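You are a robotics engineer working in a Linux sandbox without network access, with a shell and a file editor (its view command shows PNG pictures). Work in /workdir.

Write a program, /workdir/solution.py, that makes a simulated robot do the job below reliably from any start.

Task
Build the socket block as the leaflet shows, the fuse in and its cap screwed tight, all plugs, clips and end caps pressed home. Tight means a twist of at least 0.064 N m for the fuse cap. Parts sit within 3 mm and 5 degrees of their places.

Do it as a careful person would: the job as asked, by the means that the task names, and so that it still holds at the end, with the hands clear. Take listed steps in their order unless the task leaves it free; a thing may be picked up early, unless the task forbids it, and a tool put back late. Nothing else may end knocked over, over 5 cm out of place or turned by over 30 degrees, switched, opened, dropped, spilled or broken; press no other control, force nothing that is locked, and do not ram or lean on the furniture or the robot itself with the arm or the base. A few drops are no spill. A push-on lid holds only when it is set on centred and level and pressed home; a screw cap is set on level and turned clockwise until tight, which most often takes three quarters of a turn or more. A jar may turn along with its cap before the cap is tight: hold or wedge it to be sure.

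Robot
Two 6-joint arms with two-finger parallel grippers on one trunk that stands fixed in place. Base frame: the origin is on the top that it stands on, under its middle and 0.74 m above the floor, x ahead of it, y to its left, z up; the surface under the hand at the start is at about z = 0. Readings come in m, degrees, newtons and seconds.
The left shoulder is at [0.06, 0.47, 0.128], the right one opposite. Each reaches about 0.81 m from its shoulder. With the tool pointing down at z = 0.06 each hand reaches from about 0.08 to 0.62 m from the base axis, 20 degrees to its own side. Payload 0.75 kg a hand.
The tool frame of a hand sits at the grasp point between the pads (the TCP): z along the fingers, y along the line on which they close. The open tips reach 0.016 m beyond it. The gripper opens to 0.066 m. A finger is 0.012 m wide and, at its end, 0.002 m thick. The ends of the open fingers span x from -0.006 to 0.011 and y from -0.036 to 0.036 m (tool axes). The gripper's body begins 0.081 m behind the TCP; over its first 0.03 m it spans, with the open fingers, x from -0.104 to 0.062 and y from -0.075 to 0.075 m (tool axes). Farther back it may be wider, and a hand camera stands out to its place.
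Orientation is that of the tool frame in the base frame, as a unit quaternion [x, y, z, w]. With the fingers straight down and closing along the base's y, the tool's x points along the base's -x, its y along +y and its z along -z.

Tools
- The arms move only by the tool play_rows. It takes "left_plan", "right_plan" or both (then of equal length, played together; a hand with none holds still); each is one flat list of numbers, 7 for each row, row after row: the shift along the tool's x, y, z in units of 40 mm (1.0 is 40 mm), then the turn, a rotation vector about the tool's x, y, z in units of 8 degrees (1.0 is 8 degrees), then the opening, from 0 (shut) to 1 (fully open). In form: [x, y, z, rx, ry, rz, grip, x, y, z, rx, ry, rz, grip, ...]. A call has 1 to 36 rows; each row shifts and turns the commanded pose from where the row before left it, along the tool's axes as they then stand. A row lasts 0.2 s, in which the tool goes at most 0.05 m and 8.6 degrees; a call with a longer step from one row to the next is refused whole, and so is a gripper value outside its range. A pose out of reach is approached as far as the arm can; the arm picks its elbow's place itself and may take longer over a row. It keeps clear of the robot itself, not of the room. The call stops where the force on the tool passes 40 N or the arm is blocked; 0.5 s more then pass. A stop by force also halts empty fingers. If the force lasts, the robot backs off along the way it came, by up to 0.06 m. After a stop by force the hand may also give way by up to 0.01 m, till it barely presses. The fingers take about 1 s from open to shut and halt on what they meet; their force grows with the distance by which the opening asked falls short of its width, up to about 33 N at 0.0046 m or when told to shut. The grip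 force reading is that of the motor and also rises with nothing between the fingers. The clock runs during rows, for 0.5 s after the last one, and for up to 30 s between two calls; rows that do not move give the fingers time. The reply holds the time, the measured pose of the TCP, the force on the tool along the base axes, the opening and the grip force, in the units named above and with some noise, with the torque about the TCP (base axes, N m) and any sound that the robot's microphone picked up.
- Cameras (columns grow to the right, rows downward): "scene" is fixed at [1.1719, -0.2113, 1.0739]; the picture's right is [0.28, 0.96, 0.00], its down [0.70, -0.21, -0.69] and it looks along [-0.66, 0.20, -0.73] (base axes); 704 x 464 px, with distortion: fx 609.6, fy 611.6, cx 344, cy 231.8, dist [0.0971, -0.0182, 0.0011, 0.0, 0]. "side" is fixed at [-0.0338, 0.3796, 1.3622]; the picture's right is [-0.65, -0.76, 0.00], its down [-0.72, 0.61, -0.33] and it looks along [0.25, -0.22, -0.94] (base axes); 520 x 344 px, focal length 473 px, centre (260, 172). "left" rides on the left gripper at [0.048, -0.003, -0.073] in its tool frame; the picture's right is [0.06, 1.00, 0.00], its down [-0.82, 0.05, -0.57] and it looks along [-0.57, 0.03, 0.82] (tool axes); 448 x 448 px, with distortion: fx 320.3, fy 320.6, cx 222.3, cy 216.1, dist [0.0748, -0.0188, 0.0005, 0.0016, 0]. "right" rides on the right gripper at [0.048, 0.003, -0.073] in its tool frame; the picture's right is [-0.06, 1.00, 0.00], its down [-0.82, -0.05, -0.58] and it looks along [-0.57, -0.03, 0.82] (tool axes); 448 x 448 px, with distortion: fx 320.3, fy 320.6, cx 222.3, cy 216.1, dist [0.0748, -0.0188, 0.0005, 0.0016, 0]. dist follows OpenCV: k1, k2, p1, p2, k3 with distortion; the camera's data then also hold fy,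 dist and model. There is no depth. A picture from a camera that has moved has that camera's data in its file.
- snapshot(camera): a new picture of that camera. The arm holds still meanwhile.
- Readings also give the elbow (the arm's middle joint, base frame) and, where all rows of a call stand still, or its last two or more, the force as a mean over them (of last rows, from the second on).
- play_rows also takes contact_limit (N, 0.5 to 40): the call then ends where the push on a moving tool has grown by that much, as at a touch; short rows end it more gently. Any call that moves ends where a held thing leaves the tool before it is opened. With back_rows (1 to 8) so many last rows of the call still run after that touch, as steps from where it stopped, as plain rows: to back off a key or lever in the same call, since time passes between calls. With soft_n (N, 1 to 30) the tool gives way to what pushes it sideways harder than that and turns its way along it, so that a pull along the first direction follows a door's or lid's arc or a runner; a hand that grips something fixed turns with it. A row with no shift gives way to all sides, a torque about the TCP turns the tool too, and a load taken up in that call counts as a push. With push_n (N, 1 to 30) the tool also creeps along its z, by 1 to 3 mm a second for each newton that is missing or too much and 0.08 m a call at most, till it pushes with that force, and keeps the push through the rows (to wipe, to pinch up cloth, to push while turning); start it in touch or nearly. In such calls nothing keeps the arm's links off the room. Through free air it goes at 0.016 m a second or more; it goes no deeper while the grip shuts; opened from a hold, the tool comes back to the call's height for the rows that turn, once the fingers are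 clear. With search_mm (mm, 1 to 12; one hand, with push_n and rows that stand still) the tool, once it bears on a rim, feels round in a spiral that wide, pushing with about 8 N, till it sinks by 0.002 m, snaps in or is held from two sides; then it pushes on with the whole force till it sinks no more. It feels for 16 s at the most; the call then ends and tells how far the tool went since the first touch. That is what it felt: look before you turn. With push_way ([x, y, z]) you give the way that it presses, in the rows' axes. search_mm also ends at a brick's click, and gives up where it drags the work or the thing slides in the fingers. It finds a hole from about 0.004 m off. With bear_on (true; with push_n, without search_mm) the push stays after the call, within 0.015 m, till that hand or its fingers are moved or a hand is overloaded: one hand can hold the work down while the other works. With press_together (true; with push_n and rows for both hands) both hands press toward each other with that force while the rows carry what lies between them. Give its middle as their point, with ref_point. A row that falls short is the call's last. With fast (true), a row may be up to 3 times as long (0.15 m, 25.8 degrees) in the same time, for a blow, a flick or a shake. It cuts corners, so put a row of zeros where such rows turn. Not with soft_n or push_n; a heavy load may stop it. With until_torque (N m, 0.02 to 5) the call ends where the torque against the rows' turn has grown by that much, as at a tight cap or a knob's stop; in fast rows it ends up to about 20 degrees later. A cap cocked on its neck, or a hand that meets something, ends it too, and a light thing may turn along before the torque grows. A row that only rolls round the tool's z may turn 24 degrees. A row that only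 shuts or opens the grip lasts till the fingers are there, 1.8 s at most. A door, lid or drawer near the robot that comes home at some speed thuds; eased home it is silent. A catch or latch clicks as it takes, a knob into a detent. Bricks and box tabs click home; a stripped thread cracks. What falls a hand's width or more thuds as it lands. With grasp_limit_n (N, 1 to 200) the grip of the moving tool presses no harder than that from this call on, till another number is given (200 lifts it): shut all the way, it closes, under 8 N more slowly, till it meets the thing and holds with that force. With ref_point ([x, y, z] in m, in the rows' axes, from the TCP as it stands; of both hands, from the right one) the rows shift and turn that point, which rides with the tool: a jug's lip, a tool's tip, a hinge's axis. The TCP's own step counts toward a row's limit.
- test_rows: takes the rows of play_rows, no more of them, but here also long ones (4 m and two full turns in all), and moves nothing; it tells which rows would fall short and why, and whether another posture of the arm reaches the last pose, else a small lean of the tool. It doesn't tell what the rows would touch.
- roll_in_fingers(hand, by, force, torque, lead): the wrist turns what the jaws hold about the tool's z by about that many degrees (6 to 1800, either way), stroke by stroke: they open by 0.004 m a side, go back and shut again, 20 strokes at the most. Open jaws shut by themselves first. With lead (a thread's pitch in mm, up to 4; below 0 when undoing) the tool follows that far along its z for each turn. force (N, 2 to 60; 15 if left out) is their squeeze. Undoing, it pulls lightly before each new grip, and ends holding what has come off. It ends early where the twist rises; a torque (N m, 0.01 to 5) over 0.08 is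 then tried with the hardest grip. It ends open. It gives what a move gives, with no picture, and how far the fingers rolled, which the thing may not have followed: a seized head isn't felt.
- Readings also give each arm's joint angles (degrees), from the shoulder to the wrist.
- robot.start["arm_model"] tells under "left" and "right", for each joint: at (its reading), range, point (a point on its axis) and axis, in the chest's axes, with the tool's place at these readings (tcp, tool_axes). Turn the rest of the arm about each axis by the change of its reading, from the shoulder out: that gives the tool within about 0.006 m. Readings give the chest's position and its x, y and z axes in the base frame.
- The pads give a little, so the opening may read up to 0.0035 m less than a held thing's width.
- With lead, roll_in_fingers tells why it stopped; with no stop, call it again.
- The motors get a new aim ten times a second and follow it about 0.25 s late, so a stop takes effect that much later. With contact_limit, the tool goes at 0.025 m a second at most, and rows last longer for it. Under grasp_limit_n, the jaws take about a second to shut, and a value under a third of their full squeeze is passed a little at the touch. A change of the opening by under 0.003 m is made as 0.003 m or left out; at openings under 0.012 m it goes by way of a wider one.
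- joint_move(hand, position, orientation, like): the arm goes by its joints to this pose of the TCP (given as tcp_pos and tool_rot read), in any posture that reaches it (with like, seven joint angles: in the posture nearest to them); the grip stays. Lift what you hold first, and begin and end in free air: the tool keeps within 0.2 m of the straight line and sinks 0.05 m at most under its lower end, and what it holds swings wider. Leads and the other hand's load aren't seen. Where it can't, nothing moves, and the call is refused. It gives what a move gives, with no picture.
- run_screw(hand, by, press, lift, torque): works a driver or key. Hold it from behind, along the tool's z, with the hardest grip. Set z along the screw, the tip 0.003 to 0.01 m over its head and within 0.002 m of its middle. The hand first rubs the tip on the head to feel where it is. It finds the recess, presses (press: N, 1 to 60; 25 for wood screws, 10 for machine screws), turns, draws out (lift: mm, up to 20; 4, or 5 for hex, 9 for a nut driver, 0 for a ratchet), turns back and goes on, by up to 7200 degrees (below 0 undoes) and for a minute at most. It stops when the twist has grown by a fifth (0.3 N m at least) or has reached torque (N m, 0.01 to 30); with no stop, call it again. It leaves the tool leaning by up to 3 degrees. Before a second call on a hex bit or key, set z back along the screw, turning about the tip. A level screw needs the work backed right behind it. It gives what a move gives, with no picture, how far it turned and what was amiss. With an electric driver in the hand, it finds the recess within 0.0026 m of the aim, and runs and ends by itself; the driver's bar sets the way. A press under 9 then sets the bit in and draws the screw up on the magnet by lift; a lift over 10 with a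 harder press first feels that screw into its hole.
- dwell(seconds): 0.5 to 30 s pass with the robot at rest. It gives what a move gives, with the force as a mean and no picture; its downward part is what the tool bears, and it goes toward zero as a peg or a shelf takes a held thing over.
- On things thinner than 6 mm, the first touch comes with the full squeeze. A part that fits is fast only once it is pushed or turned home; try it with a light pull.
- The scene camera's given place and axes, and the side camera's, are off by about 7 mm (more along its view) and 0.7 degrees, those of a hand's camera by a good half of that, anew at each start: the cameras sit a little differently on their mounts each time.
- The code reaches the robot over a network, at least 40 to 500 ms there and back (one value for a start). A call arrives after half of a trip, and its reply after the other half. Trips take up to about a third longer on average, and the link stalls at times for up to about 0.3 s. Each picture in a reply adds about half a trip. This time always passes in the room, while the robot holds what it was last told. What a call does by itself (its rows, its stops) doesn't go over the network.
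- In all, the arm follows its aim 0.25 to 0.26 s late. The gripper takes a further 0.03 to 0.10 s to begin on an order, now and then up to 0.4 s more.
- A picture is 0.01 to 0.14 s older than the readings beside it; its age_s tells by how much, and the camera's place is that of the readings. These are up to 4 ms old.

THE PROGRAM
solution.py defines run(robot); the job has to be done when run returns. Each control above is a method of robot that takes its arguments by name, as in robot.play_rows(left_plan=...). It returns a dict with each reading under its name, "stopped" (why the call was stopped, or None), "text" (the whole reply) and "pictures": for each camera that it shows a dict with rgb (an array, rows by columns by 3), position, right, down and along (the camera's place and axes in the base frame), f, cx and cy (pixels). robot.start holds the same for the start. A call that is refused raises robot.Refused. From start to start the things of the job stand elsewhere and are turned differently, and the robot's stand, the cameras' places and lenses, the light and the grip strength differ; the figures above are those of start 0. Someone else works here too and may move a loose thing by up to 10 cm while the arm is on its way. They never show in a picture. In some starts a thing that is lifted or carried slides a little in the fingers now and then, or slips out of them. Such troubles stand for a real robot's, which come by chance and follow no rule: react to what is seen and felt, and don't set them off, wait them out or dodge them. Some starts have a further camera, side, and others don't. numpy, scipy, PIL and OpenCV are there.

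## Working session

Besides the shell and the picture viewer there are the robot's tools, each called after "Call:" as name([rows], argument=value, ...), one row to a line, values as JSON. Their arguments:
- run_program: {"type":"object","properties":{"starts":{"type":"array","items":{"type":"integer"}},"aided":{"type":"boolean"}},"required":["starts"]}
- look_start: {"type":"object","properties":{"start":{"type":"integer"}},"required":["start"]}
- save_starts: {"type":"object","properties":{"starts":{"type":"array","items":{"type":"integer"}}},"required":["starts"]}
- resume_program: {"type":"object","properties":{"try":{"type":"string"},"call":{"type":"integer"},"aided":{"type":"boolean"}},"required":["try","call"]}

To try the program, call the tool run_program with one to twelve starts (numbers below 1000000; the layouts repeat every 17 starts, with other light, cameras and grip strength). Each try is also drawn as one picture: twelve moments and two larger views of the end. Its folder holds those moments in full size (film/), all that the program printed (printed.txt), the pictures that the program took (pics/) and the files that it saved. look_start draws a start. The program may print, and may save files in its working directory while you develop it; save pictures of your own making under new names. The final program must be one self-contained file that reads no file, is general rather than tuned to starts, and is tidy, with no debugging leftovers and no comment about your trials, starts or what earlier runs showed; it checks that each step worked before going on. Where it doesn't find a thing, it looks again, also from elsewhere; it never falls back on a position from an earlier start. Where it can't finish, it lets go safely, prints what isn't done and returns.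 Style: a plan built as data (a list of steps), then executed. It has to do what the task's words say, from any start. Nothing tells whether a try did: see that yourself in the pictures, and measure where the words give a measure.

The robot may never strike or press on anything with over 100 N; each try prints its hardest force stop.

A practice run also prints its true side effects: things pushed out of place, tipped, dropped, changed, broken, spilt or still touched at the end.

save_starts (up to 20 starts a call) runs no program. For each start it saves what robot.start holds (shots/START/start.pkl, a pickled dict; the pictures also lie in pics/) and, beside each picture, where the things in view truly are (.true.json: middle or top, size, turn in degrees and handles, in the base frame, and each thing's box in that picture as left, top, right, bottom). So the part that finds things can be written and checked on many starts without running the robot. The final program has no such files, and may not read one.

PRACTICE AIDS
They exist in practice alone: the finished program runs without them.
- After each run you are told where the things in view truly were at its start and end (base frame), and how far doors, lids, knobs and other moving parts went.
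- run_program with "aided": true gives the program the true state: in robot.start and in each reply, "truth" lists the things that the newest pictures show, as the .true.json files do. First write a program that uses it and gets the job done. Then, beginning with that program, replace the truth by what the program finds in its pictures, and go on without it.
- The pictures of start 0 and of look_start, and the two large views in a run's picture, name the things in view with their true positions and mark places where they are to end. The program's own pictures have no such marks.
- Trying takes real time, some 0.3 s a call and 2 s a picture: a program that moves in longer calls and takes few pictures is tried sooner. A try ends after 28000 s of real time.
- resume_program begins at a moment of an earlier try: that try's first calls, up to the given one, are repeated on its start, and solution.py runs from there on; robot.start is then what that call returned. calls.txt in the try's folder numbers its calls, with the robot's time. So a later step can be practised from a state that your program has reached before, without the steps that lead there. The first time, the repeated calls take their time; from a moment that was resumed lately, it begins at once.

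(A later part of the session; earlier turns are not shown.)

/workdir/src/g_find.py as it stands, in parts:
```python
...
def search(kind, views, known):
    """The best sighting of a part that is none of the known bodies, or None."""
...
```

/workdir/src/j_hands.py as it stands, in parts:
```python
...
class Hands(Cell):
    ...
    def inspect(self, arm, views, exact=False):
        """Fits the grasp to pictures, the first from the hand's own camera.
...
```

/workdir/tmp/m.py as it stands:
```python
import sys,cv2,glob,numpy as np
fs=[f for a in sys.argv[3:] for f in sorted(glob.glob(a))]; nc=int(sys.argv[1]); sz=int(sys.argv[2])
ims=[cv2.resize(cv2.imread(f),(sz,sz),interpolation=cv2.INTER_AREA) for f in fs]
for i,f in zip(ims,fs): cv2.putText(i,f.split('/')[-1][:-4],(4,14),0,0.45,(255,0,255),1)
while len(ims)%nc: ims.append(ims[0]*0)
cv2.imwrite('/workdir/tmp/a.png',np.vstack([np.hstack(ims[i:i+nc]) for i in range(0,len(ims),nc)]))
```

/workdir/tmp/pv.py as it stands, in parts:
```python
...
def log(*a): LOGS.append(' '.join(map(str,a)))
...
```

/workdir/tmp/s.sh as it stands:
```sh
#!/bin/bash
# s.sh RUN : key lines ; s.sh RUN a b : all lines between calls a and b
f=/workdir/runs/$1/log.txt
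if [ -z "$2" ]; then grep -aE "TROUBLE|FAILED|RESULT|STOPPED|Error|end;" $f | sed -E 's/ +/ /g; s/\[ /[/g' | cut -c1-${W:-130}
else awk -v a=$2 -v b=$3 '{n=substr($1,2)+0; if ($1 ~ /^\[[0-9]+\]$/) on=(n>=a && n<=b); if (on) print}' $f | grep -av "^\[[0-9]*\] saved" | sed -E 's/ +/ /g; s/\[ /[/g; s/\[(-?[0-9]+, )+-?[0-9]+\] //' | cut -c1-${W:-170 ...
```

```bash
cd /workdir; grep -a "TROUBLE\|FAILED\|STOPPED\|BLOCKED\|ADRIFT\|MEND\|end;" runs/029_*/log.txt | sed 's/runs.029_start//; s/.log.txt//; s/  */ /g' | cut -c1-130; grep -a "RESULT" runs/029_start39/log.txt | tail -14 | sed 's/  */ /g'
```

```text
37:[1381] TROUBLE Slip('the teal stick has slid in the right hand') 
37:[1459] end; robot time 2752.7 cpu 143
38:[221] BLOCKED right [ 0.19 -1.16 -4.93 -0.56 0.18 -0.19] [-3.3, -5.7, 9.9]
38:[223] TROUBLE Trouble('the right hand did not get the white outlet') 
38:[404] STOPPED right stopped in row 5 (right hand): the force on the tool passed its limit at 40 N (the readings are from after 
38:[404] TROUBLE Trouble('the red outlet is jammed') 
38:[1392] end; robot time 2705.3 cpu 155
39:[133] ADRIFT right [ 0.35 2.53 -5.08 -0.31 2.49 -0.14]
39:[177] STOPPED right stopped in row 5 (right hand): the force on the tool passed its limit at 40 N (the readings are from after 
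39:[177] TROUBLE Trouble('the switch module is jammed') 
39:[901] TROUBLE Trouble('the clip does not go in') 
39:[1014] TROUBLE Trouble('the clip does not go in') 
39:[1584] end; robot time 3159.2 cpu 152
40:[918] TROUBLE Trouble('the clip is not in its place') 
40:[1228] BLOCKED left [-2.6 0.6 -3.28 0.04 0.74 -0.01] [6.6, -1.9, 21.3]
40:[1230] TROUBLE Trouble('the left hand did not get the phone charger') 
40:[1422] ADRIFT left [-0.17 -2.39 4.31 0.22 -1.91 -0.07]
40:[1544] TROUBLE Slip('the teal stick has slid in the right hand') 
40:[1598] TROUBLE Slip('the teal stick has slid in the right hand') 
40:[1618] TROUBLE Slip('the teal stick has slid in the right hand') 
40:[1629] BLOCKED right [-0.52 -0.05 -3.1 -0.19 0.09 0.04] [3.8, 6.7, 16.8]
40:[1630] TROUBLE Trouble('the teal stick finds no way into its place') 
40:[1716] end; robot time 3237.0 cpu 168
41:[554] TROUBLE Trouble('the left arm does not reach') 
41:[556] TROUBLE Trouble('the left arm does not reach') 
41:[808] TROUBLE Trouble('the clip is not in its place') 
41:[1488] TROUBLE Slip('the white stick has slid in the right hand') 
41:[1520] end; robot time 2571.7 cpu 147
42:[773] BLOCKED left [ 0.17 0.07 -2.67 0.09 -0.08 0.01] [-5.9, 8.7, -1.0]
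42:[1439] end; robot time 2562.7 cpu 140
43:[283] TROUBLE Trouble('the grey outlet is no longer where it was') 
43:[1473] end; robot time 2869.1 cpu 181
44:[366] BLOCKED left [-0.51 0.9 -5.51 0.32 0.44 0.24] [-9.4, 8.9, -0.2]
44:[368] TROUBLE Trouble('the left hand did not get the red outlet') 
44:[1479] end; robot time 3142.3 cpu 139
[696] RESULT fuse False [ 0.45 0.69 -0.14 -0.19 0.15 -0. ]
[846] RESULT fuse cap True [-0.06 0.72 -0.02 -0.5 -0.25 0. ]
[928] RESULT clip True [-0.25 -0.22 0.2 -0.99 0.03 -0.29]
[1044] RESULT clip True [-0.22 -1.64 0.02 -0.8 0.19 -0.69]
[1134] RESULT outlet tester True [-0.11 3.24 0.1 0.28 -0.28 -0.49]
[1142] RESULT outlet tester True [-0.27 0.5 0.08 0.36 -0.3 -0. ]
[1233] RESULT plug timer True [-0.11 1.5 0.73 -0.39 0.36 0.03]
[1301] RESULT phone charger False [ 0.24 -0.88 1.04 0.45 -0.51 -0.12]
[1326] RESULT phone charger True [ 0.24 -0.88 -23.71 0.45 -0.51 -0.12]
[1374] RESULT purple stick False [-0.26 -1.05 -1.28 -0.73 -0.34 0.9 ]
[1391] RESULT purple stick True [-0.62 -0.3 0.76 -0.04 -0.5 1.51]
[1438] RESULT pink stick True [-0.76 -1.77 0.08 0.57 -0.04 -1.21]
[1524] RESULT teal stick True [-0.85 -0.06 0.9 0.8 0. -0.14]
[1583] RESULT white stick True [-0.71 0.78 1.09 1.09 -0.23 -0.24]
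```

View /workdir/runs/029_start39/film.png

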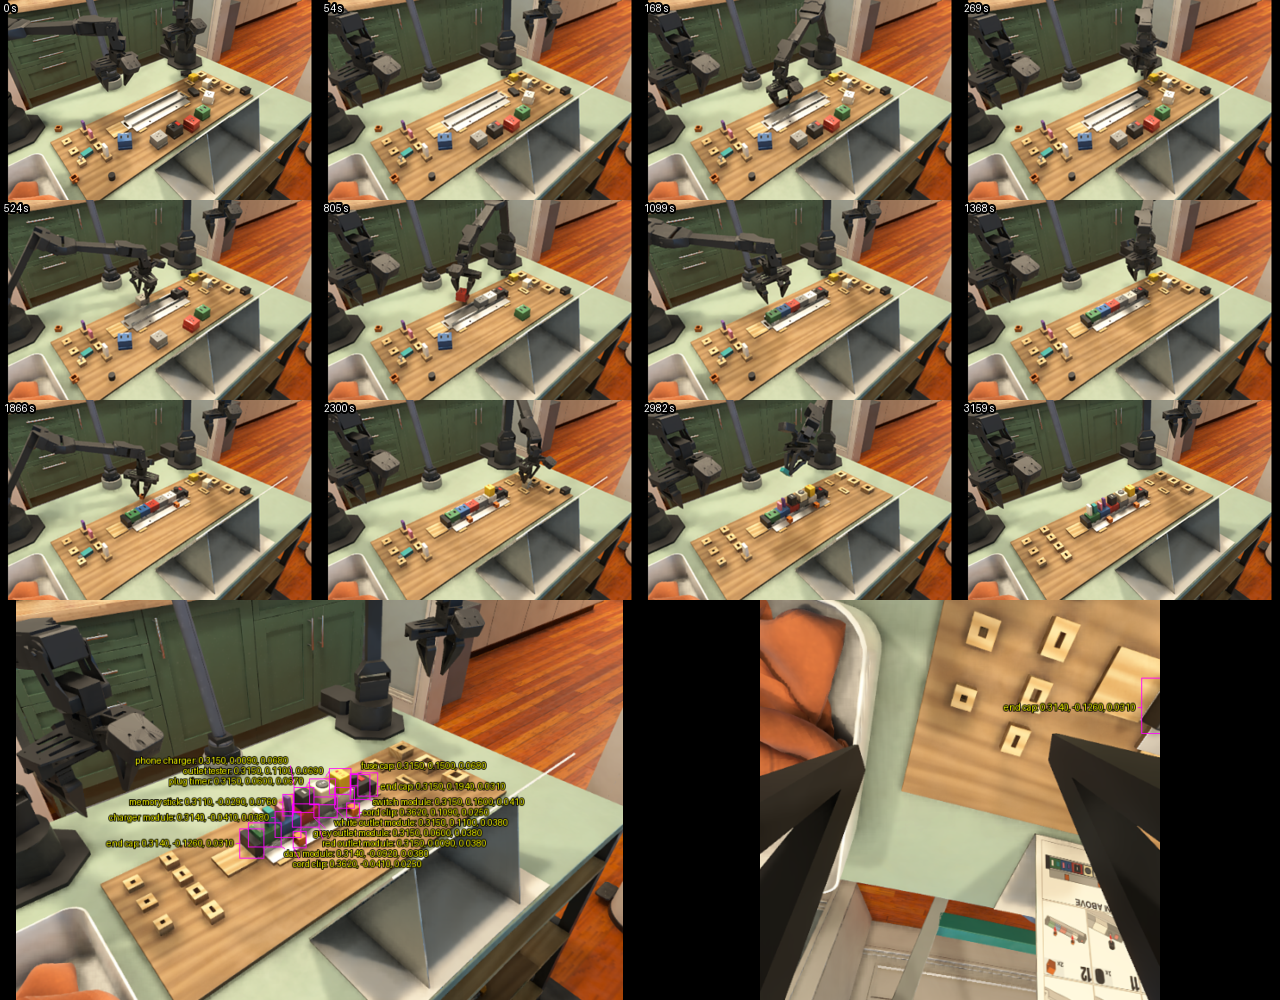

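```bash
cd /workdir && W=130 tmp/s.sh 029_start39 1280 1440 | grep -v "confirm\|plan \|before grasp\|at grasp\|closed"; grep -a HEARD runs/029_start39/log.txt | tr '\n' ' '
```

```text
[1282] hover [0. 0.] [-0.12 -0.14 0.4 -0.2 -0.07 -0.03]
[1283] feel 0 [1.15 -1.02 -2.31 -0.09 0.05 -0.14] [9.8, 19.0, 2.9]
[1284] feel 2 [1.06 -1. -7.21 -0.08 0.06 0.08] [6.9, 13.2, 6.8]
[1285] push 10 [-0.29 -0.29 7.29 -0.08 0.06 0.07] [4.28 7.05 7.3 ] [0. 0.] bend 42
[1286] push 10 [-0.29 -0.38 6.99 -0.08 0.06 0.07] [6.53 12.23 14.5 ] [0. 0.] bend 43
[1287] push 13 [-0.1 -0.58 5.98 0.03 0.06 0.07] [5.94 12.34 17.4 ] [0. 0.] bend 43
[1288] push 17 [-0.11 -0.76 5.45 0.26 0.18 -0.04] [9.5 18.4 19.1] [0. 0.] bend 43
[1289] push 20 [-0.2 -0.67 5.24 0.26 0.06 -0.16] [2.33 2.67 16.7 ] [0. 0.] bend 43
[1290] HEARD snap
[1290] push 23 [-0.98 -0.67 1.07 0.03 0.06 0.18] [5.7 8.84 17.6 ] [0. 0.] bend 43
[1291] HEARD pop
[1291] pressed phone charger False [0.43 -2.43 1.12 0.38 -0.17 0.06]
[1293] inspect 2 phone charger [0.25 0.23 -0.13 0.09 0.15 -0.02] share 0.89 of 74 lead 20 width 28.8 <cam 0.78/368 ok 1.0> <cam 0.
[1293] seen [-0.33 -1.85 1.29 0.53 -0.36 0.15]
[1294] HEARD snap
[1301] measure phone charger [0.57 0.97 -0.25 -0.08 -0.14 -0.27] edges 0.93/77 at [-0.4 -27.22 77.86] -0.0 rail [-1.03 -0.59 -0.09
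[1301] RESULT phone charger False [0.24 -0.88 1.04 0.45 -0.51 -0.12]
[1308] tamp phone charger left [0.29 0.13 2.95 -0.16 -0.2 0.14]
[1309] push 10 [-0.25 1.94 4.17 0.29 0.09 0.09] [2.05 -4.92 10.6 ] [0. 0.] bend 66
[1310] push 13 [-0.88 0.63 3.87 0.01 0.11 0.17] [5.52 1.74 16.2 ] [0. 0.] bend 66
[1311] push 17 [0.13 1.72 3.88 0.07 -0.06 0.04] [2.37 -11.53 19. ] [0. 0.] bend 66
[1312] push 20 [-1.78 1.13 3.76 -0.04 0.25 0.1 ] [14.31 -8.06 24.1 ] [0. 0.] bend 66
[1313] push 23 [45.28 32.18 -23.06 5.18 -3.53 2.35] [-4.52 6.95 -1.2 ] [5.45 -3.07] bend 66
[1321] measure phone charger [-0.88 0.86 -3.38 -0.24 -0.11 0.73] edges 0.56/53 at [-2.44 -26.67 49.72] 0.7 rail [0.08 -0.28 0.01]
[1324] measure phone charger [-0.43 0.81 -3.68 -0.32 -0.04 0.36] edges 0.48/76 at [-2.66 -26.71 49.42] 0.4 rail [0.77 -0.3 -0.03]
[1326] measure phone charger [-0.78 0.25 -0.6 -0.22 -0.28 -0.92] edges 0.42/101 at [-3.71 -27.25 52.51] -0.9 rail [1.44 -0.31 0.03
[1326] RESULT phone charger True [0.24 -0.88 -23.71 0.45 -0.51 -0.12]
[1326] === step 15 purple stick t 2629.5
[1330] measure charger module [1.96 -3.88 0.1 -0.06 0.06 0.17] edges 0.83/207 at [0.19 -76.78 37.92] -89.9 rail [0.54 -0.16 -0.1 ]
[1345] inspect 1 purple stick [0.77 0.01 0.13 0.01 0.39 0. ] share 0.78 of 17 lead 16 width 8.0 <cam 0.90/257 ok 1.1>
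[1349] inspect 2 purple stick [0.8 -0.45 4.23 0.04 -3.74 -0.02] share 0.58 of 50 lead 16 width 8.0 <cam 0.67/256 ok 1.0> <cam 0.74
[1349] measure charger module [0.4 0.23 0.08 0.05 0.13 0.19] edges 0.71/133 at [-0.32 -76.5 38. ] -89.7 rail [1.3 -0.21 0.02]
[1353] hover [0. 0.] [-0.19 -0.45 1.33 -0.18 0.05 0.13]
[1354] feel 0 [0.52 1.15 -0.77 0.27 -0.3 -0.12] [4.9, 7.7, 2.7]
[1355] feel 2 [-0.29 -0.63 -1.06 -0.19 0.16 -0.1 ] [-3.1, -5.4, 0.4]
[1356] feel 4 [0. -0.84 -1.18 -0.16 0.05 0.36] [0.8, 1.5, 2.3]
[1357] feel 7 [0.31 -0.63 -4.1 -0.19 -0.07 -0.11] [-3.6, -4.8, 1.3]
[1358] push 10 [-0.1 0.1 4.22 -0.19 0.04 -0.1 ] [-1.6 0.32 4. ] [0. 0.] bend 54
[1359] push 13 [0.4 -0.1 2.07 -0.18 -0.3 0.11] [-2.54 -3.77 5.7 ] [0. 0.] bend 54
[1360] push 13 [0.6 -0.1 1.47 -0.18 -0.3 0.11] [3.19 8.17 10. ] [0. 0.] bend 54
[1361] push 17 [0.6 0.4 0.87 -0.18 -0.3 -0. ] [1.21 0.59 10.3 ] [0. 0.] bend 54
[1362] push 20 [0.4 0.1 -0.53 -0.18 -0.3 0.11] [6.32 10.93 18.2 ] [0. 0.] bend 54
[1363] HEARD snap, pop
[1363] push 23 [-0.76 -0.63 -4.3 -0.73 -0.54 0.68] [-0.18 2.2 14.5 ] [0. 0.] bend 54
[1364] pressed purple stick False [-0.19 -1.53 -3.92 -0.85 -0.54 0.57]
[1366] inspect 2 purple stick [-0.68 0.06 -0.15 -0.02 -0.09 0. ] share 0.48 of 22 lead 16 width 8.0 <cam 0.63/260 ok 1.1> <cam 0.7
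[1366] seen [0.95 -1.43 -3.82 -0.76 -0.7 0.6 ]
[1367] HEARD snap
[1374] measure purple stick [-1.2 0.38 2.55 0.03 0.36 0.29] edges 0.87/32 at [0.45 -65.08 76.74] 1.2 rail [0.34 -0.73 -0.08]
[1374] RESULT purple stick False [-0.26 -1.05 -1.28 -0.73 -0.34 0.9 ]
[1381] tamp purple stick right [0.03 1.28 2.97 0.28 -0.06 0.06]
[1382] push 10 [-1.4 -1.49 2.84 -0.07 0.26 -0.09] [-4.8 -8.85 5.4 ] [0. 0.] bend 55
[1383] push 13 [1.4 -0.2 3.26 0.16 -0.27 -0.1 ] [-9.91 -9.89 11.3 ] [0. 0.] bend 55
[1384] push 17 [-8.97 1.01 4.04 0.3 1.63 0.11] [9.93 3.09 21.6 ] [0. 0.] bend 55
[1391] measure purple stick [-0.36 0.75 2.04 0.69 -0.16 0.62] edges 0.64/32 at [0.15 -64.24 78.78] 1.8 rail [0.28 -0.81 -0.07]
[1391] RESULT purple stick True [-0.62 -0.3 0.76 -0.04 -0.5 1.51]
[1391] === step 16 pink stick t 2764.6
[1395] measure charger module [-1.06 -0.18 -0.09 -0. -0.13 0.29] edges 0.79/181 at [-0.02 -76.15 37.91] -89.4 rail [0.13 -0.75 -0.
[1411] inspect 1 pink stick [0.92 0.14 0.19 -0.07 0.17 0.1 ] share 0.76 of 43 lead 19 width 22.8 <cam 0.85/413 ok 1.7>
[1416] inspect 2 pink stick [1.05 0.29 -0.25 -0.13 -0.04 0.12] share 0.77 of 71 lead 19 width 22.8 <cam 0.87/334 ok 1.2> <cam 0.82
[1416] measure charger module [0.32 0.84 0.16 -0.14 0.09 -0.27] edges 0.75/185 at [-0.1 -75.4 38.07] -89.7 rail [0.46 -0.66 -0.07]
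[1419] hover [0. 0.] [0.35 0.23 2.06 0.36 0.04 -0.17]
[1420] feel 0 [-0.31 0.4 0.3 -0.21 -0.22 0.22] [1.6, 0.1, 6.3]
[1421] feel 2 [-0.31 0. -0.5 -0.21 -0.22 0.06] [4.7, 8.1, 5.5]
[1422] feel 4 [0.09 0.01 -1.62 -0.05 -0.22 -0.02] [0.3, 0.4, 6.8]
[1423] feel 7 [0.08 -0.18 -3.65 0.11 -0.21 -0.02] [6.7, 10.7, 15.3]
[1424] push 10 [-0.1 -0.1 5.25 0.11 -0.21 -0.02] [5.69 7.74 11.5 ] [0. 0.] bend 67
[1425] push 13 [-0.1 -0.2 5.15 0.11 -0.21 -0.02] [4.37 6.15 12.7 ] [0. 0.] bend 67
[1426] push 17 [-0.1 -0.4 5.05 0.11 -0.21 -0.1 ] [5.59 8.14 16.6 ] [0. 0.] bend 67
[1427] push 20 [-0. -0.5 4.75 0.11 -0.21 -0.1 ] [5.56 5.14 17.1 ] [0. 0.] bend 67
[1428] HEARD snap
[1428] push 23 [-0.19 -1.6 0.23 -0.54 -0.07 -0.11] [11.67 15.57 23.1 ] [0. 0.] bend 67
[1429] pressed pink stick True [0.05 -1.98 0.37 -0.55 -0.23 -0.2 ]
[1438] measure pink stick [-0.81 0.2 -0.29 1.12 0.18 -1.01] edges 0.94/42 at [-0.57 -89.01 74.96] -0.9 rail [0.26 -0.76 -0.08]
[1438] RESULT pink stick True [-0.76 -1.77 0.08 0.57 -0.04 -1.21]
[1438] === step 17 teal stick t 2872.4
[122] HEARD snap [624] HEARD snap [919] HEARD snap [1035] HEARD snap [1125] HEARD snap [1224] HEARD snap [1290] HEARD snap [1291] HEARD pop [1294] HEARD snap [1363] HEARD snap, pop [1367] HEARD snap [1428] HEARD snap [1515] HEARD snap [1574] HEARD snap 
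```

```bash
cd /workdir && python3 tmp/m.py 3 560 'runs/029_start39/v1374*' 'runs/029_start39/v1391*' 'runs/029_start39/v1438*' 'runs/029_start39/v1583*' 'runs/029_start39/v1524*' ; ls runs/029_start39/v1374* runs/029_start39/v1391* runs/029_start39/v1438* runs/029_start39/v1583*
```

```text
runs/029_start39/v1374_4_measure.jpg
runs/029_start39/v1374_5_measure.jpg
runs/029_start39/v1391_6_measure.jpg
runs/029_start39/v1391_7_measure.jpg
runs/029_start39/v1438_8_measure.jpg
runs/029_start39/v1438_9_measure.jpg
runs/029_start39/v1583_1_measure.jpg
runs/029_start39/v1583_2_measure.jpg
```

View /workdir/tmp/a.png

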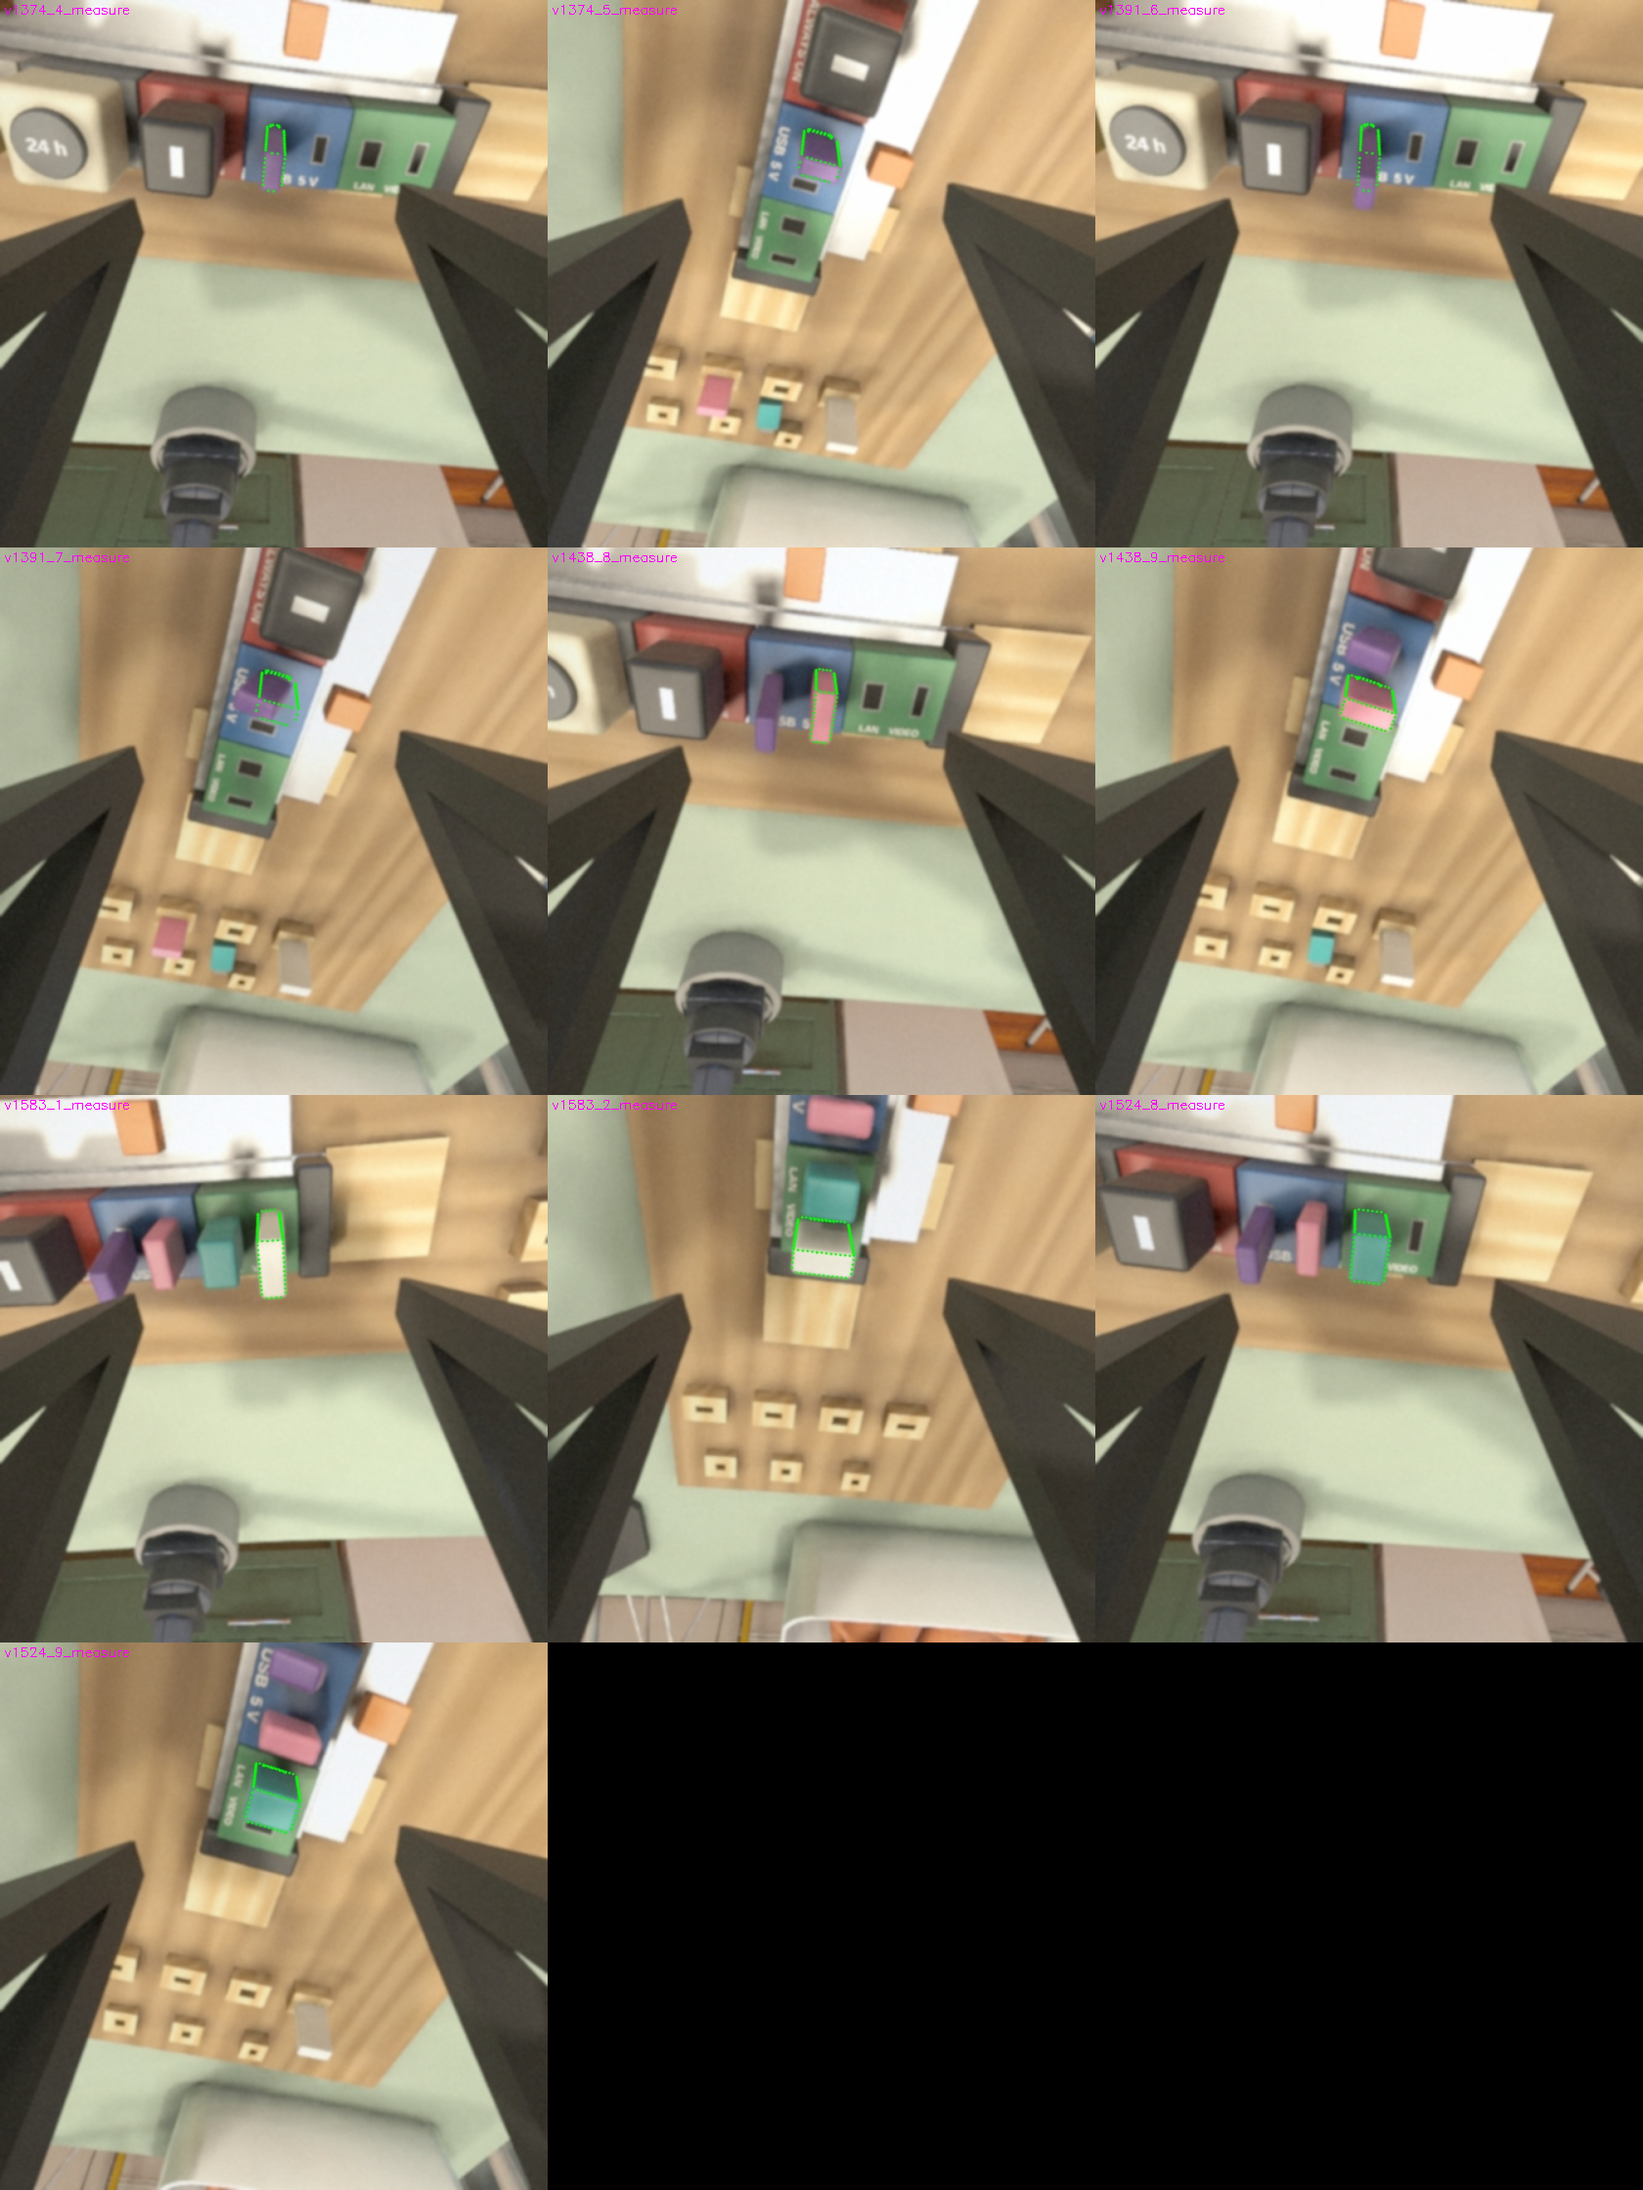

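```bash
cd /workdir && cat > tmp/tp.py <<'EOF'
import glob,re,sys
import numpy as np
def vec(s): return [np.array(x.split(),float) for x in re.findall(r'\[([-\d\. e]+)\]',s)]
npress=0
for f in sorted(sum((glob.glob(f'/workdir/runs/{r}_*/log.txt') for r in sys.argv[1:]),[])):
    L=[re.sub(' +',' ',l.strip()) for l in open(f,errors='ignore')]
    for i,l in enumerate(L):
        npress+='] pressed' in l
        if '] pressed' in l and 'False' in l:
            j=i
            while '=== step' not in L[j] and j<len(L)-1: j+=1
            a=i
            while 'hover' not in L[a]: a-=1
            out=[]
            last=None
            for m in L[a:j]:
                b=m.split('] ',1)[-1].strip()
                if b.startswith('push'): last=b
                else:
                    if b.startswith('HEARD'): out.append(b[6:].upper()); continue
                    if last: v=vec(last)[0]; out.append(f'p{last.split()[1]}({np.hypot(*v[:2]):.0f},{v[2]:.1f})'); last=None
                    if b.startswith('tamp'): out.append('| tamp')
                    elif b.startswith('RESULT'): v=vec(b)[0]; out.append(f'h{v[2]:.1f}/t{np.hypot(*v[3:5]):.0f}')
                    elif b.startswith('TROUBLE'): out.append('TROUBLE')
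                    elif b.startswith('STOPPED'): out.append('STOP')
                    elif b.startswith('pressed'): out.append('rel')
                    elif b.startswith('MEND'): break
            print(f.split('/')[-2][1:3]+f.split('/')[-2][-3:],l.split(' False')[0].replace('pressed ',''),':',' '.join(out)[:200])
print(npress)
EOF
python3 tmp/tp.py 025 026 027 029
```

```text
27t30 [2063] pink stick : SNAP POP p20(1,0.8) rel SNAP h0.7/t1 | tamp p30(2,1.2) STOP h1.0/t1 h0.6/t2
27t31 [1207] clip : p23(3,-3.4) rel TROUBLE h1.4/t2 | tamp SNAP p13(1,0.2) h-0.4/t2
27t32 [892] clip : p30(5,-2.7) rel TROUBLE p33(1,-3.2) rel TROUBLE SNAP p23(0,-1.0) rel h-0.0/t0
27t32 [919] clip : p33(1,-3.2) rel TROUBLE SNAP p23(0,-1.0) rel h-0.0/t0
27t33 [1175] outlet tester : POP, SNAP p33(0,-4.5) rel SNAP h-0.1/t0 h0.3/t0 | tamp p30(1,0.6) STOP h0.4/t0
27t34 [1467] clip : p33(0,3.4) rel TROUBLE SNAP p20(0,-2.5) rel h0.6/t1
27t35 [1045] clip : p23(4,0.9) rel h3.0/t4 | tamp SNAP p23(1,1.0) h0.1/t2
27t35 [1631] white stick : SNAP POP p23(1,0.9) rel SNAP h0.9/t0 | tamp p30(0,1.5) STOP h1.1/t2
27t36 [935] clip : p33(1,3.0) rel TROUBLE SNAP p13(1,0.9) rel h0.5/t1
27t36 [1491] white stick : SNAP POP p23(0,0.7) rel h0.3/t0 | tamp p33(1,1.2) h0.8/t1
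29t39 [899] clip : p27(6,2.2) rel TROUBLE SNAP p13(0,1.6) rel h0.2/t1
29t39 [1012] clip : p33(1,2.6) rel TROUBLE SNAP p23(1,-2.0) rel h0.0/t1
29t39 [1291] phone charger : SNAP POP p23(1,1.1) rel SNAP h1.0/t1 | tamp p23(56,-23.1) h-23.7/t1
29t39 [1364] purple stick : SNAP, POP p23(1,-4.3) rel SNAP h-1.3/t1 | tamp p17(9,4.0) h0.8/t1
29t40 [904] clip : p33(1,1.5) rel TROUBLE SNAP p10(0,0.8) rel h0.1/t1
29t41 [794] clip : p33(2,2.7) rel TROUBLE SNAP p13(0,1.0) rel h0.5/t1
202
```

```bash
cd /workdir && export OMP_NUM_THREADS=1 && W=125 tmp/s.sh 029_start39 884 921 | grep -v "confirm\|plan "; W=125 tmp/s.sh 029_start39 998 1016 | grep -v "confirm\|plan "; W=125 tmp/s.sh 029_start40 890 920 | grep -v "confirm\|plan ";
```

```text
[885] inspect 2 clip [-0.17 0.21 -0.9 -0.03 -1.04 0.12] share 0.68 of 90 lead 12 width 17.2 <cam 0.93/182 ok 1.1> <cam 0.83/2
[890] hover [0. 0.] [0.13 0.31 2.28 -0.07 0.05 -0.23]
[891] feel 0 [-0.58 0.47 -1.11 -0.08 -0.06 -0.25] [2.8, -2.7, 4.7]
[892] feel 2 [-0.59 0.17 -3.02 0.03 0.06 0.09] [-8.4, 9.1, 2.1]
[893] push 10 [0.3 -0.22 4.4 0.03 -0.17 -0.03] [-0.21 -1.2 10.8 ] [0. 0.] bend 73
[894] push 13 [0.3 -0.13 4.41 -0.08 -0.29 -0.15] [4.52 -7.35 16.2 ] [0. 0.] bend 73
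[895] push 17 [0.21 -0.16 4.44 0.15 -0.51 -0.15] [4.43 -6.85 16.5 ] [0. 0.] bend 73
[896] push 20 [0.11 -0.06 4.44 0.04 -0.52 -0.04] [4.51 -8.55 20.6 ] [0. 0.] bend 73
[897] push 23 [2.23 1.19 2.79 0.28 -1.08 -0.17] [8.47 -11.99 19. ] [0. 0.] bend 73
[898] push 27 [-5.08 -2.17 2.2 -0.8 0.84 0.31] [16.16 14.92 17. ] [0. 0.] bend 73
[899] pressed clip False [-5.98 -2.76 2.36 -0.8 0.73 0.2 ]
[901] inspect 2 clip [0.72 0.28 -5.39 -0.06 4.36 0.07] share 0.75 of 61 lead 12 width 16.0 <cam 0.98/15 UNTRUSTED 0.5> <cam 0
[901] seen [-6.93 -2.2 7.42 -0.75 5.11 0.11]
[901] TROUBLE Trouble('the clip does not go in') 
[909] inspect 2 clip [-0.9 0.01 -0.98 -0.03 0.05 0.03] share 0.66 of 75 lead 12 width 16.0 <cam 0.88/92 ok 0.9> <cam 0.88/215
[915] hover [0. 0.] [0.11 -0.43 1.9 0. 0.04 0.1 ]
[916] feel 0 [-0.7 0.82 -1.49 -0.01 -0.07 0.19] [3.4, -4.5, 4.4]
[917] feel 2 [-0.32 0.49 -4.5 0.11 -0.06 0.07] [-7.3, 9.6, 0.5]
[918] push 10 [0. 0.21 2.59 0.1 0.06 0.18] [6.02 -7.07 9.4 ] [0. 0.] bend 76
[919] HEARD snap
[919] push 13 [0.38 -0.31 1.6 -0.01 -0.06 0.17] [7.9 -9.09 14.4 ] [0. 0.] bend 76
[920] pressed clip True [0.07 0.15 1.59 -0.13 -0.06 0.17]
[999] hover [0.2 -0.4] [0.37 -0.37 0.76 0.18 0.25 -0.01]
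[1000] feel 0 [0.51 -0.2 0.43 -0.05 -0.23 -0.02] [3.3, 2.9, 3.7]
[1001] feel 2 [-0.51 0.21 -0.64 0.06 0.12 -0.02] [-1.4, -1.4, 2.1]
[1002] feel 4 [-1.11 -0.68 -2.62 -0.05 0.24 -0.02] [2.1, 4.2, 3.5]
[1003] feel 7 [-1.19 -0.7 -2.91 -0.28 0.12 0.09] [-2.2, -2.0, 13.8]
[1004] push 10 [0.01 0.1 4.68 -0.29 -0. -0.14] [-0.3 0.4 11.5] [0. 0.] bend 56
[1005] push 13 [0.01 0.2 4.68 -0.29 -0.01 -0.25] [4.46 5.55 16. ] [0. 0.] bend 56
[1006] push 17 [-0.09 0.19 4.58 -0.29 -0. -0.02] [5.07 6.64 17.2 ] [0. 0.] bend 56
[1007] push 20 [-0.09 0.1 4.56 -0.17 -0. -0.02] [6.39 8.03 21.2 ] [0. 0.] bend 56
[1008] push 23 [-0.76 -0.53 4.27 -0.52 -0.24 0.2 ] [7.1 9.12 24.3 ] [0. 0.] bend 56
[1009] push 27 [-0.48 -1.1 4.22 -0.06 -0.23 0.08] [3.59 7.76 25. ] [0. 0.] bend 56
[1010] push 30 [-0.8 -0.88 3.93 0.17 0.01 -0.02] [2.29 -0.53 24.4 ] [0. 0.] bend 56
[1011] push 33 [-0.97 -0.6 2.62 -0.06 -0.24 -0.15] [10.25 13.69 31.9 ] [0. 0.] bend 56
[1012] pressed clip False [-2.52 -2.27 3.26 0.05 -0.47 -0.38]
[1014] inspect 2 clip [1.19 -0.12 -4.35 0.02 4.21 -0. ] share 0.70 of 77 lead 20 width 16.0 <cam 0.91/22 UNTRUSTED 0.8> <cam 
[1014] seen [-3.81 -2.34 7.19 0.14 3.72 -0.36]
[1014] TROUBLE Trouble('the clip does not go in') 
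[890] feel 0 [-0.2 -0.27 -0.37 -0.03 -0.08 -0.14] [0.9, 0.0, 2.0]
[891] feel 2 [-0.49 -0.15 -2.58 0.21 0.14 -0.15] [0.3, 0.0, 5.4]
[892] feel 4 [-0.49 -0.15 -2.58 0.21 0.14 -0.15] [3.0, -3.8, 8.9]
[893] feel 7 [-0.62 0. -2.57 -0.15 -0.19 -0.05] [7.2, -6.3, 12.7]
[894] feel 10 [-0.6 -0.08 -2.66 0.08 -0.08 -0.16] [-7.1, 5.8, 12.7]
[895] feel 13 [0.6 0.26 -3.32 -0.06 -0.53 -0.17] [5.5, -6.2, 19.5]
[896] push 10 [0.73 1.4 3.31 0.18 -0.54 -0.06] [0.71 -2.3 6.8 ] [0. 0.] bend 83
[897] push 13 [-0.23 0.45 3.03 -0.15 -0.18 -0.06] [14.99 3.14 15.1 ] [0. 0.] bend 83
[898] push 17 [-0.28 0.89 2.5 0.17 -0.54 -0.3 ] [10.53 -10.17 15.9 ] [0. 0.] bend 83
[899] push 20 [-0.26 0.87 2.43 0.28 -0.66 -0.42] [7.92 -6.88 19.9 ] [0. 0.] bend 83
[900] push 23 [0.03 0.96 2.23 0.16 -0.77 -0.19] [-1.21 1.8 17.6 ] [0. 0.] bend 83
[901] push 27 [0.14 0.96 2.04 0.27 -0.77 -0.42] [4.21 -2.39 24.9 ] [0. 0.] bend 83
[902] push 30 [0.54 0.94 1.66 0.26 -0.89 -0.31] [6.91 -4.18 26.3 ] [0. 0.] bend 83
[903] push 33 [0.54 1.02 1.47 0.26 -1. -0.43] [9.21 -4.27 30. ] [0. 0.] bend 83
[904] pressed clip False [1.39 1.27 1.6 0.26 -1. -0.43]
[906] inspect 2 clip [0.03 -0.36 -2.5 0.06 13.02 -0.2 ] share 0.73 of 78 lead 12 width 16.8 <cam 0.81/85 ok 0.7> <cam 0.92/20
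[906] seen [1.71 0.77 4.1 0.19 12.05 -0.13]
[914] measure clip [-0.4 -0.72 0.57 0.37 1.15 -0.94] edges 0.48/94 at [48.41 75.19 32.58] 88.8 rail [-0.79 0.58 0.05]
[916] measure clip [-0.74 -0.64 0.15 -0.06 1.19 -1.67] edges 0.56/146 at [48.07 75.24 32.15] 88.1 rail [-0.68 0.53 0.14]
[918] measure clip [-0.47 -0.8 1. -0.24 1.99 -0.86] edges 0.51/210 at [48.12 75.16 33. ] 88.9 rail [-0.5 0.49 0.1 ]
[918] TROUBLE Trouble('the clip is not in its place') 
```

```bash
cd /workdir && export OMP_NUM_THREADS=1 && cat > tmp/cl.py <<'EOF'
import glob,re,sys
import numpy as np
def vec(s): return [np.array(x.split(),float) for x in re.findall(r'\[([-\d\. e]+)\]',s)]
import collections
D=collections.defaultdict(list)
for f in sorted(sum((glob.glob(f'/workdir/runs/{r}_*/log.txt') for r in sys.argv[1:]),[])):
    L=[re.sub(' +',' ',l.strip()) for l in open(f,errors='ignore')]
    for i,l in enumerate(L):
        m=re.search(r'\] pressed (.*) (True|False)',l)
        if m:
            a=i
            while 'inspect 2' not in L[a] and 'inspect 1' not in L[a]: a-=1
            hov=sum('hover' in x for x in L[a:i]); 
            p=[vec(x.split('] ',1)[1])[0][2] for x in L[a:i] if '] push' in x]
            D[m.group(1)].append((m.group(2)=='True',p[0] if p else np.nan,vec(l.split('] ',1)[1])[0][2]))
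for k,v in D.items():
    v=np.array(v,float); ok=v[:,0]>0
    print(k,len(v),'first push z',np.round(np.nanpercentile(v[ok,1],[0,10,50,90,100]),1),'end z',np.round(np.percentile(v[ok,2],[0,10,50,90,100]),1),'failed first z',v[~ok,1])
EOF
python3 tmp/cl.py 026 027 029; python3 - <<'EOF'
import cv2,glob,numpy as np
fs=sum((sorted(glob.glob('/workdir/runs/029_start39/v%s_*inspect.jpg'%c)) for c in ('0885','885','0901','901','0909','909')),[])
print(fs)
EOF
```

```text
end cap 33 first push z [0.1 0.6 1.6 2.4 2.5] end z [-0.1  0.1  0.6  1.1  1.2] failed first z []
clip 40 first push z [-0.4  0.2  1.5  3.2  3.7] end z [-2.8 -2.3 -1.   1.   1.6] failed first z [3.55 2.94 2.54 4.44 3.64 3.85 4.4  4.68 3.31 3.89]
outlet tester 16 first push z [ 7.5  9.7 10.7 11.6 11.8] end z [-0.1  0.1  0.7  1.2  1.8] failed first z [9.84]
plug timer 16 first push z [ 8.4  9.2 10.6 12.  12.2] end z [-1.2 -0.1  0.3  1.   1.4] failed first z []
phone charger 16 first push z [ 6.3  7.7 11.1 12.5 12.9] end z [0.1 0.3 0.8 1.3 1.7] failed first z [7.29]
purple stick 16 first push z [0.5 4.3 5.2 5.7 6. ] end z [-0.5 -0.3  0.4  0.8  0.9] failed first z [4.22]
pink stick 16 first push z [2.5 4.6 5.5 5.9 6. ] end z [-0.1  0.2  0.5  1.1  1.2] failed first z [4.83]
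teal stick 16 first push z [5.  5.2 6.3 7.2 7.2] end z [0.2 0.5 0.8 2.1 2.7] failed first z []
white stick 16 first push z [4.6 4.8 5.6 6.  6.1] end z [0.2 0.3 1.  1.2 1.4] failed first z [5.08 5.96]
['/workdir/runs/029_start39/v0885_2_inspect.jpg', '/workdir/runs/029_start39/v0885_3_inspect.jpg', '/workdir/runs/029_start39/v0901_4_inspect.jpg', '/workdir/runs/029_start39/v0901_5_inspect.jpg', '/workdir/runs/029_start39/v0909_6_inspect.jpg', '/workdir/runs/029_start39/v0909_7_inspect.jpg']
```

```bash
cd /workdir && python3 - <<'EOF'
import cv2,glob,numpy as np
fs=['runs/029_start39/v0885_2_inspect.jpg', 'runs/029_start39/v0885_3_inspect.jpg', 'runs/029_start39/v0901_5_inspect.jpg', 'runs/029_start39/v0909_7_inspect.jpg']+sorted(glob.glob('runs/029_start39/v099*inspect.jpg'))[-2:]
ims=[]
for f in fs:
    im=cv2.imread(f); g=(im[...,1]>230)&(im[...,0]<60)&(im[...,2]<60); y,x=np.nonzero(g); s=im.shape[0]/448
    r=max(np.ptp(x),np.ptp(y))*0.9
    c=cv2.getRectSubPix(im,(int(2*r),int(2*r)),(float(x.mean()),float(y.mean()))); c=cv2.resize(c,(520,520),interpolation=cv2.INTER_CUBIC); cv2.putText(c,f[-22:],(4,16),0,0.5,(255,0,255),1); ims.append(c)
cv2.imwrite('tmp/a.png',np.vstack([np.hstack(ims[:3]),np.hstack(ims[3:])]))
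EOF
```

```text
Traceback (most recent call last):
  File "<stdin>", line 8, in <module>
ValueError: all the input array dimensions except for the concatenation axis must match exactly, but along dimension 1, the array at index 0 has size 1560 and the array at index 1 has size 1040
```

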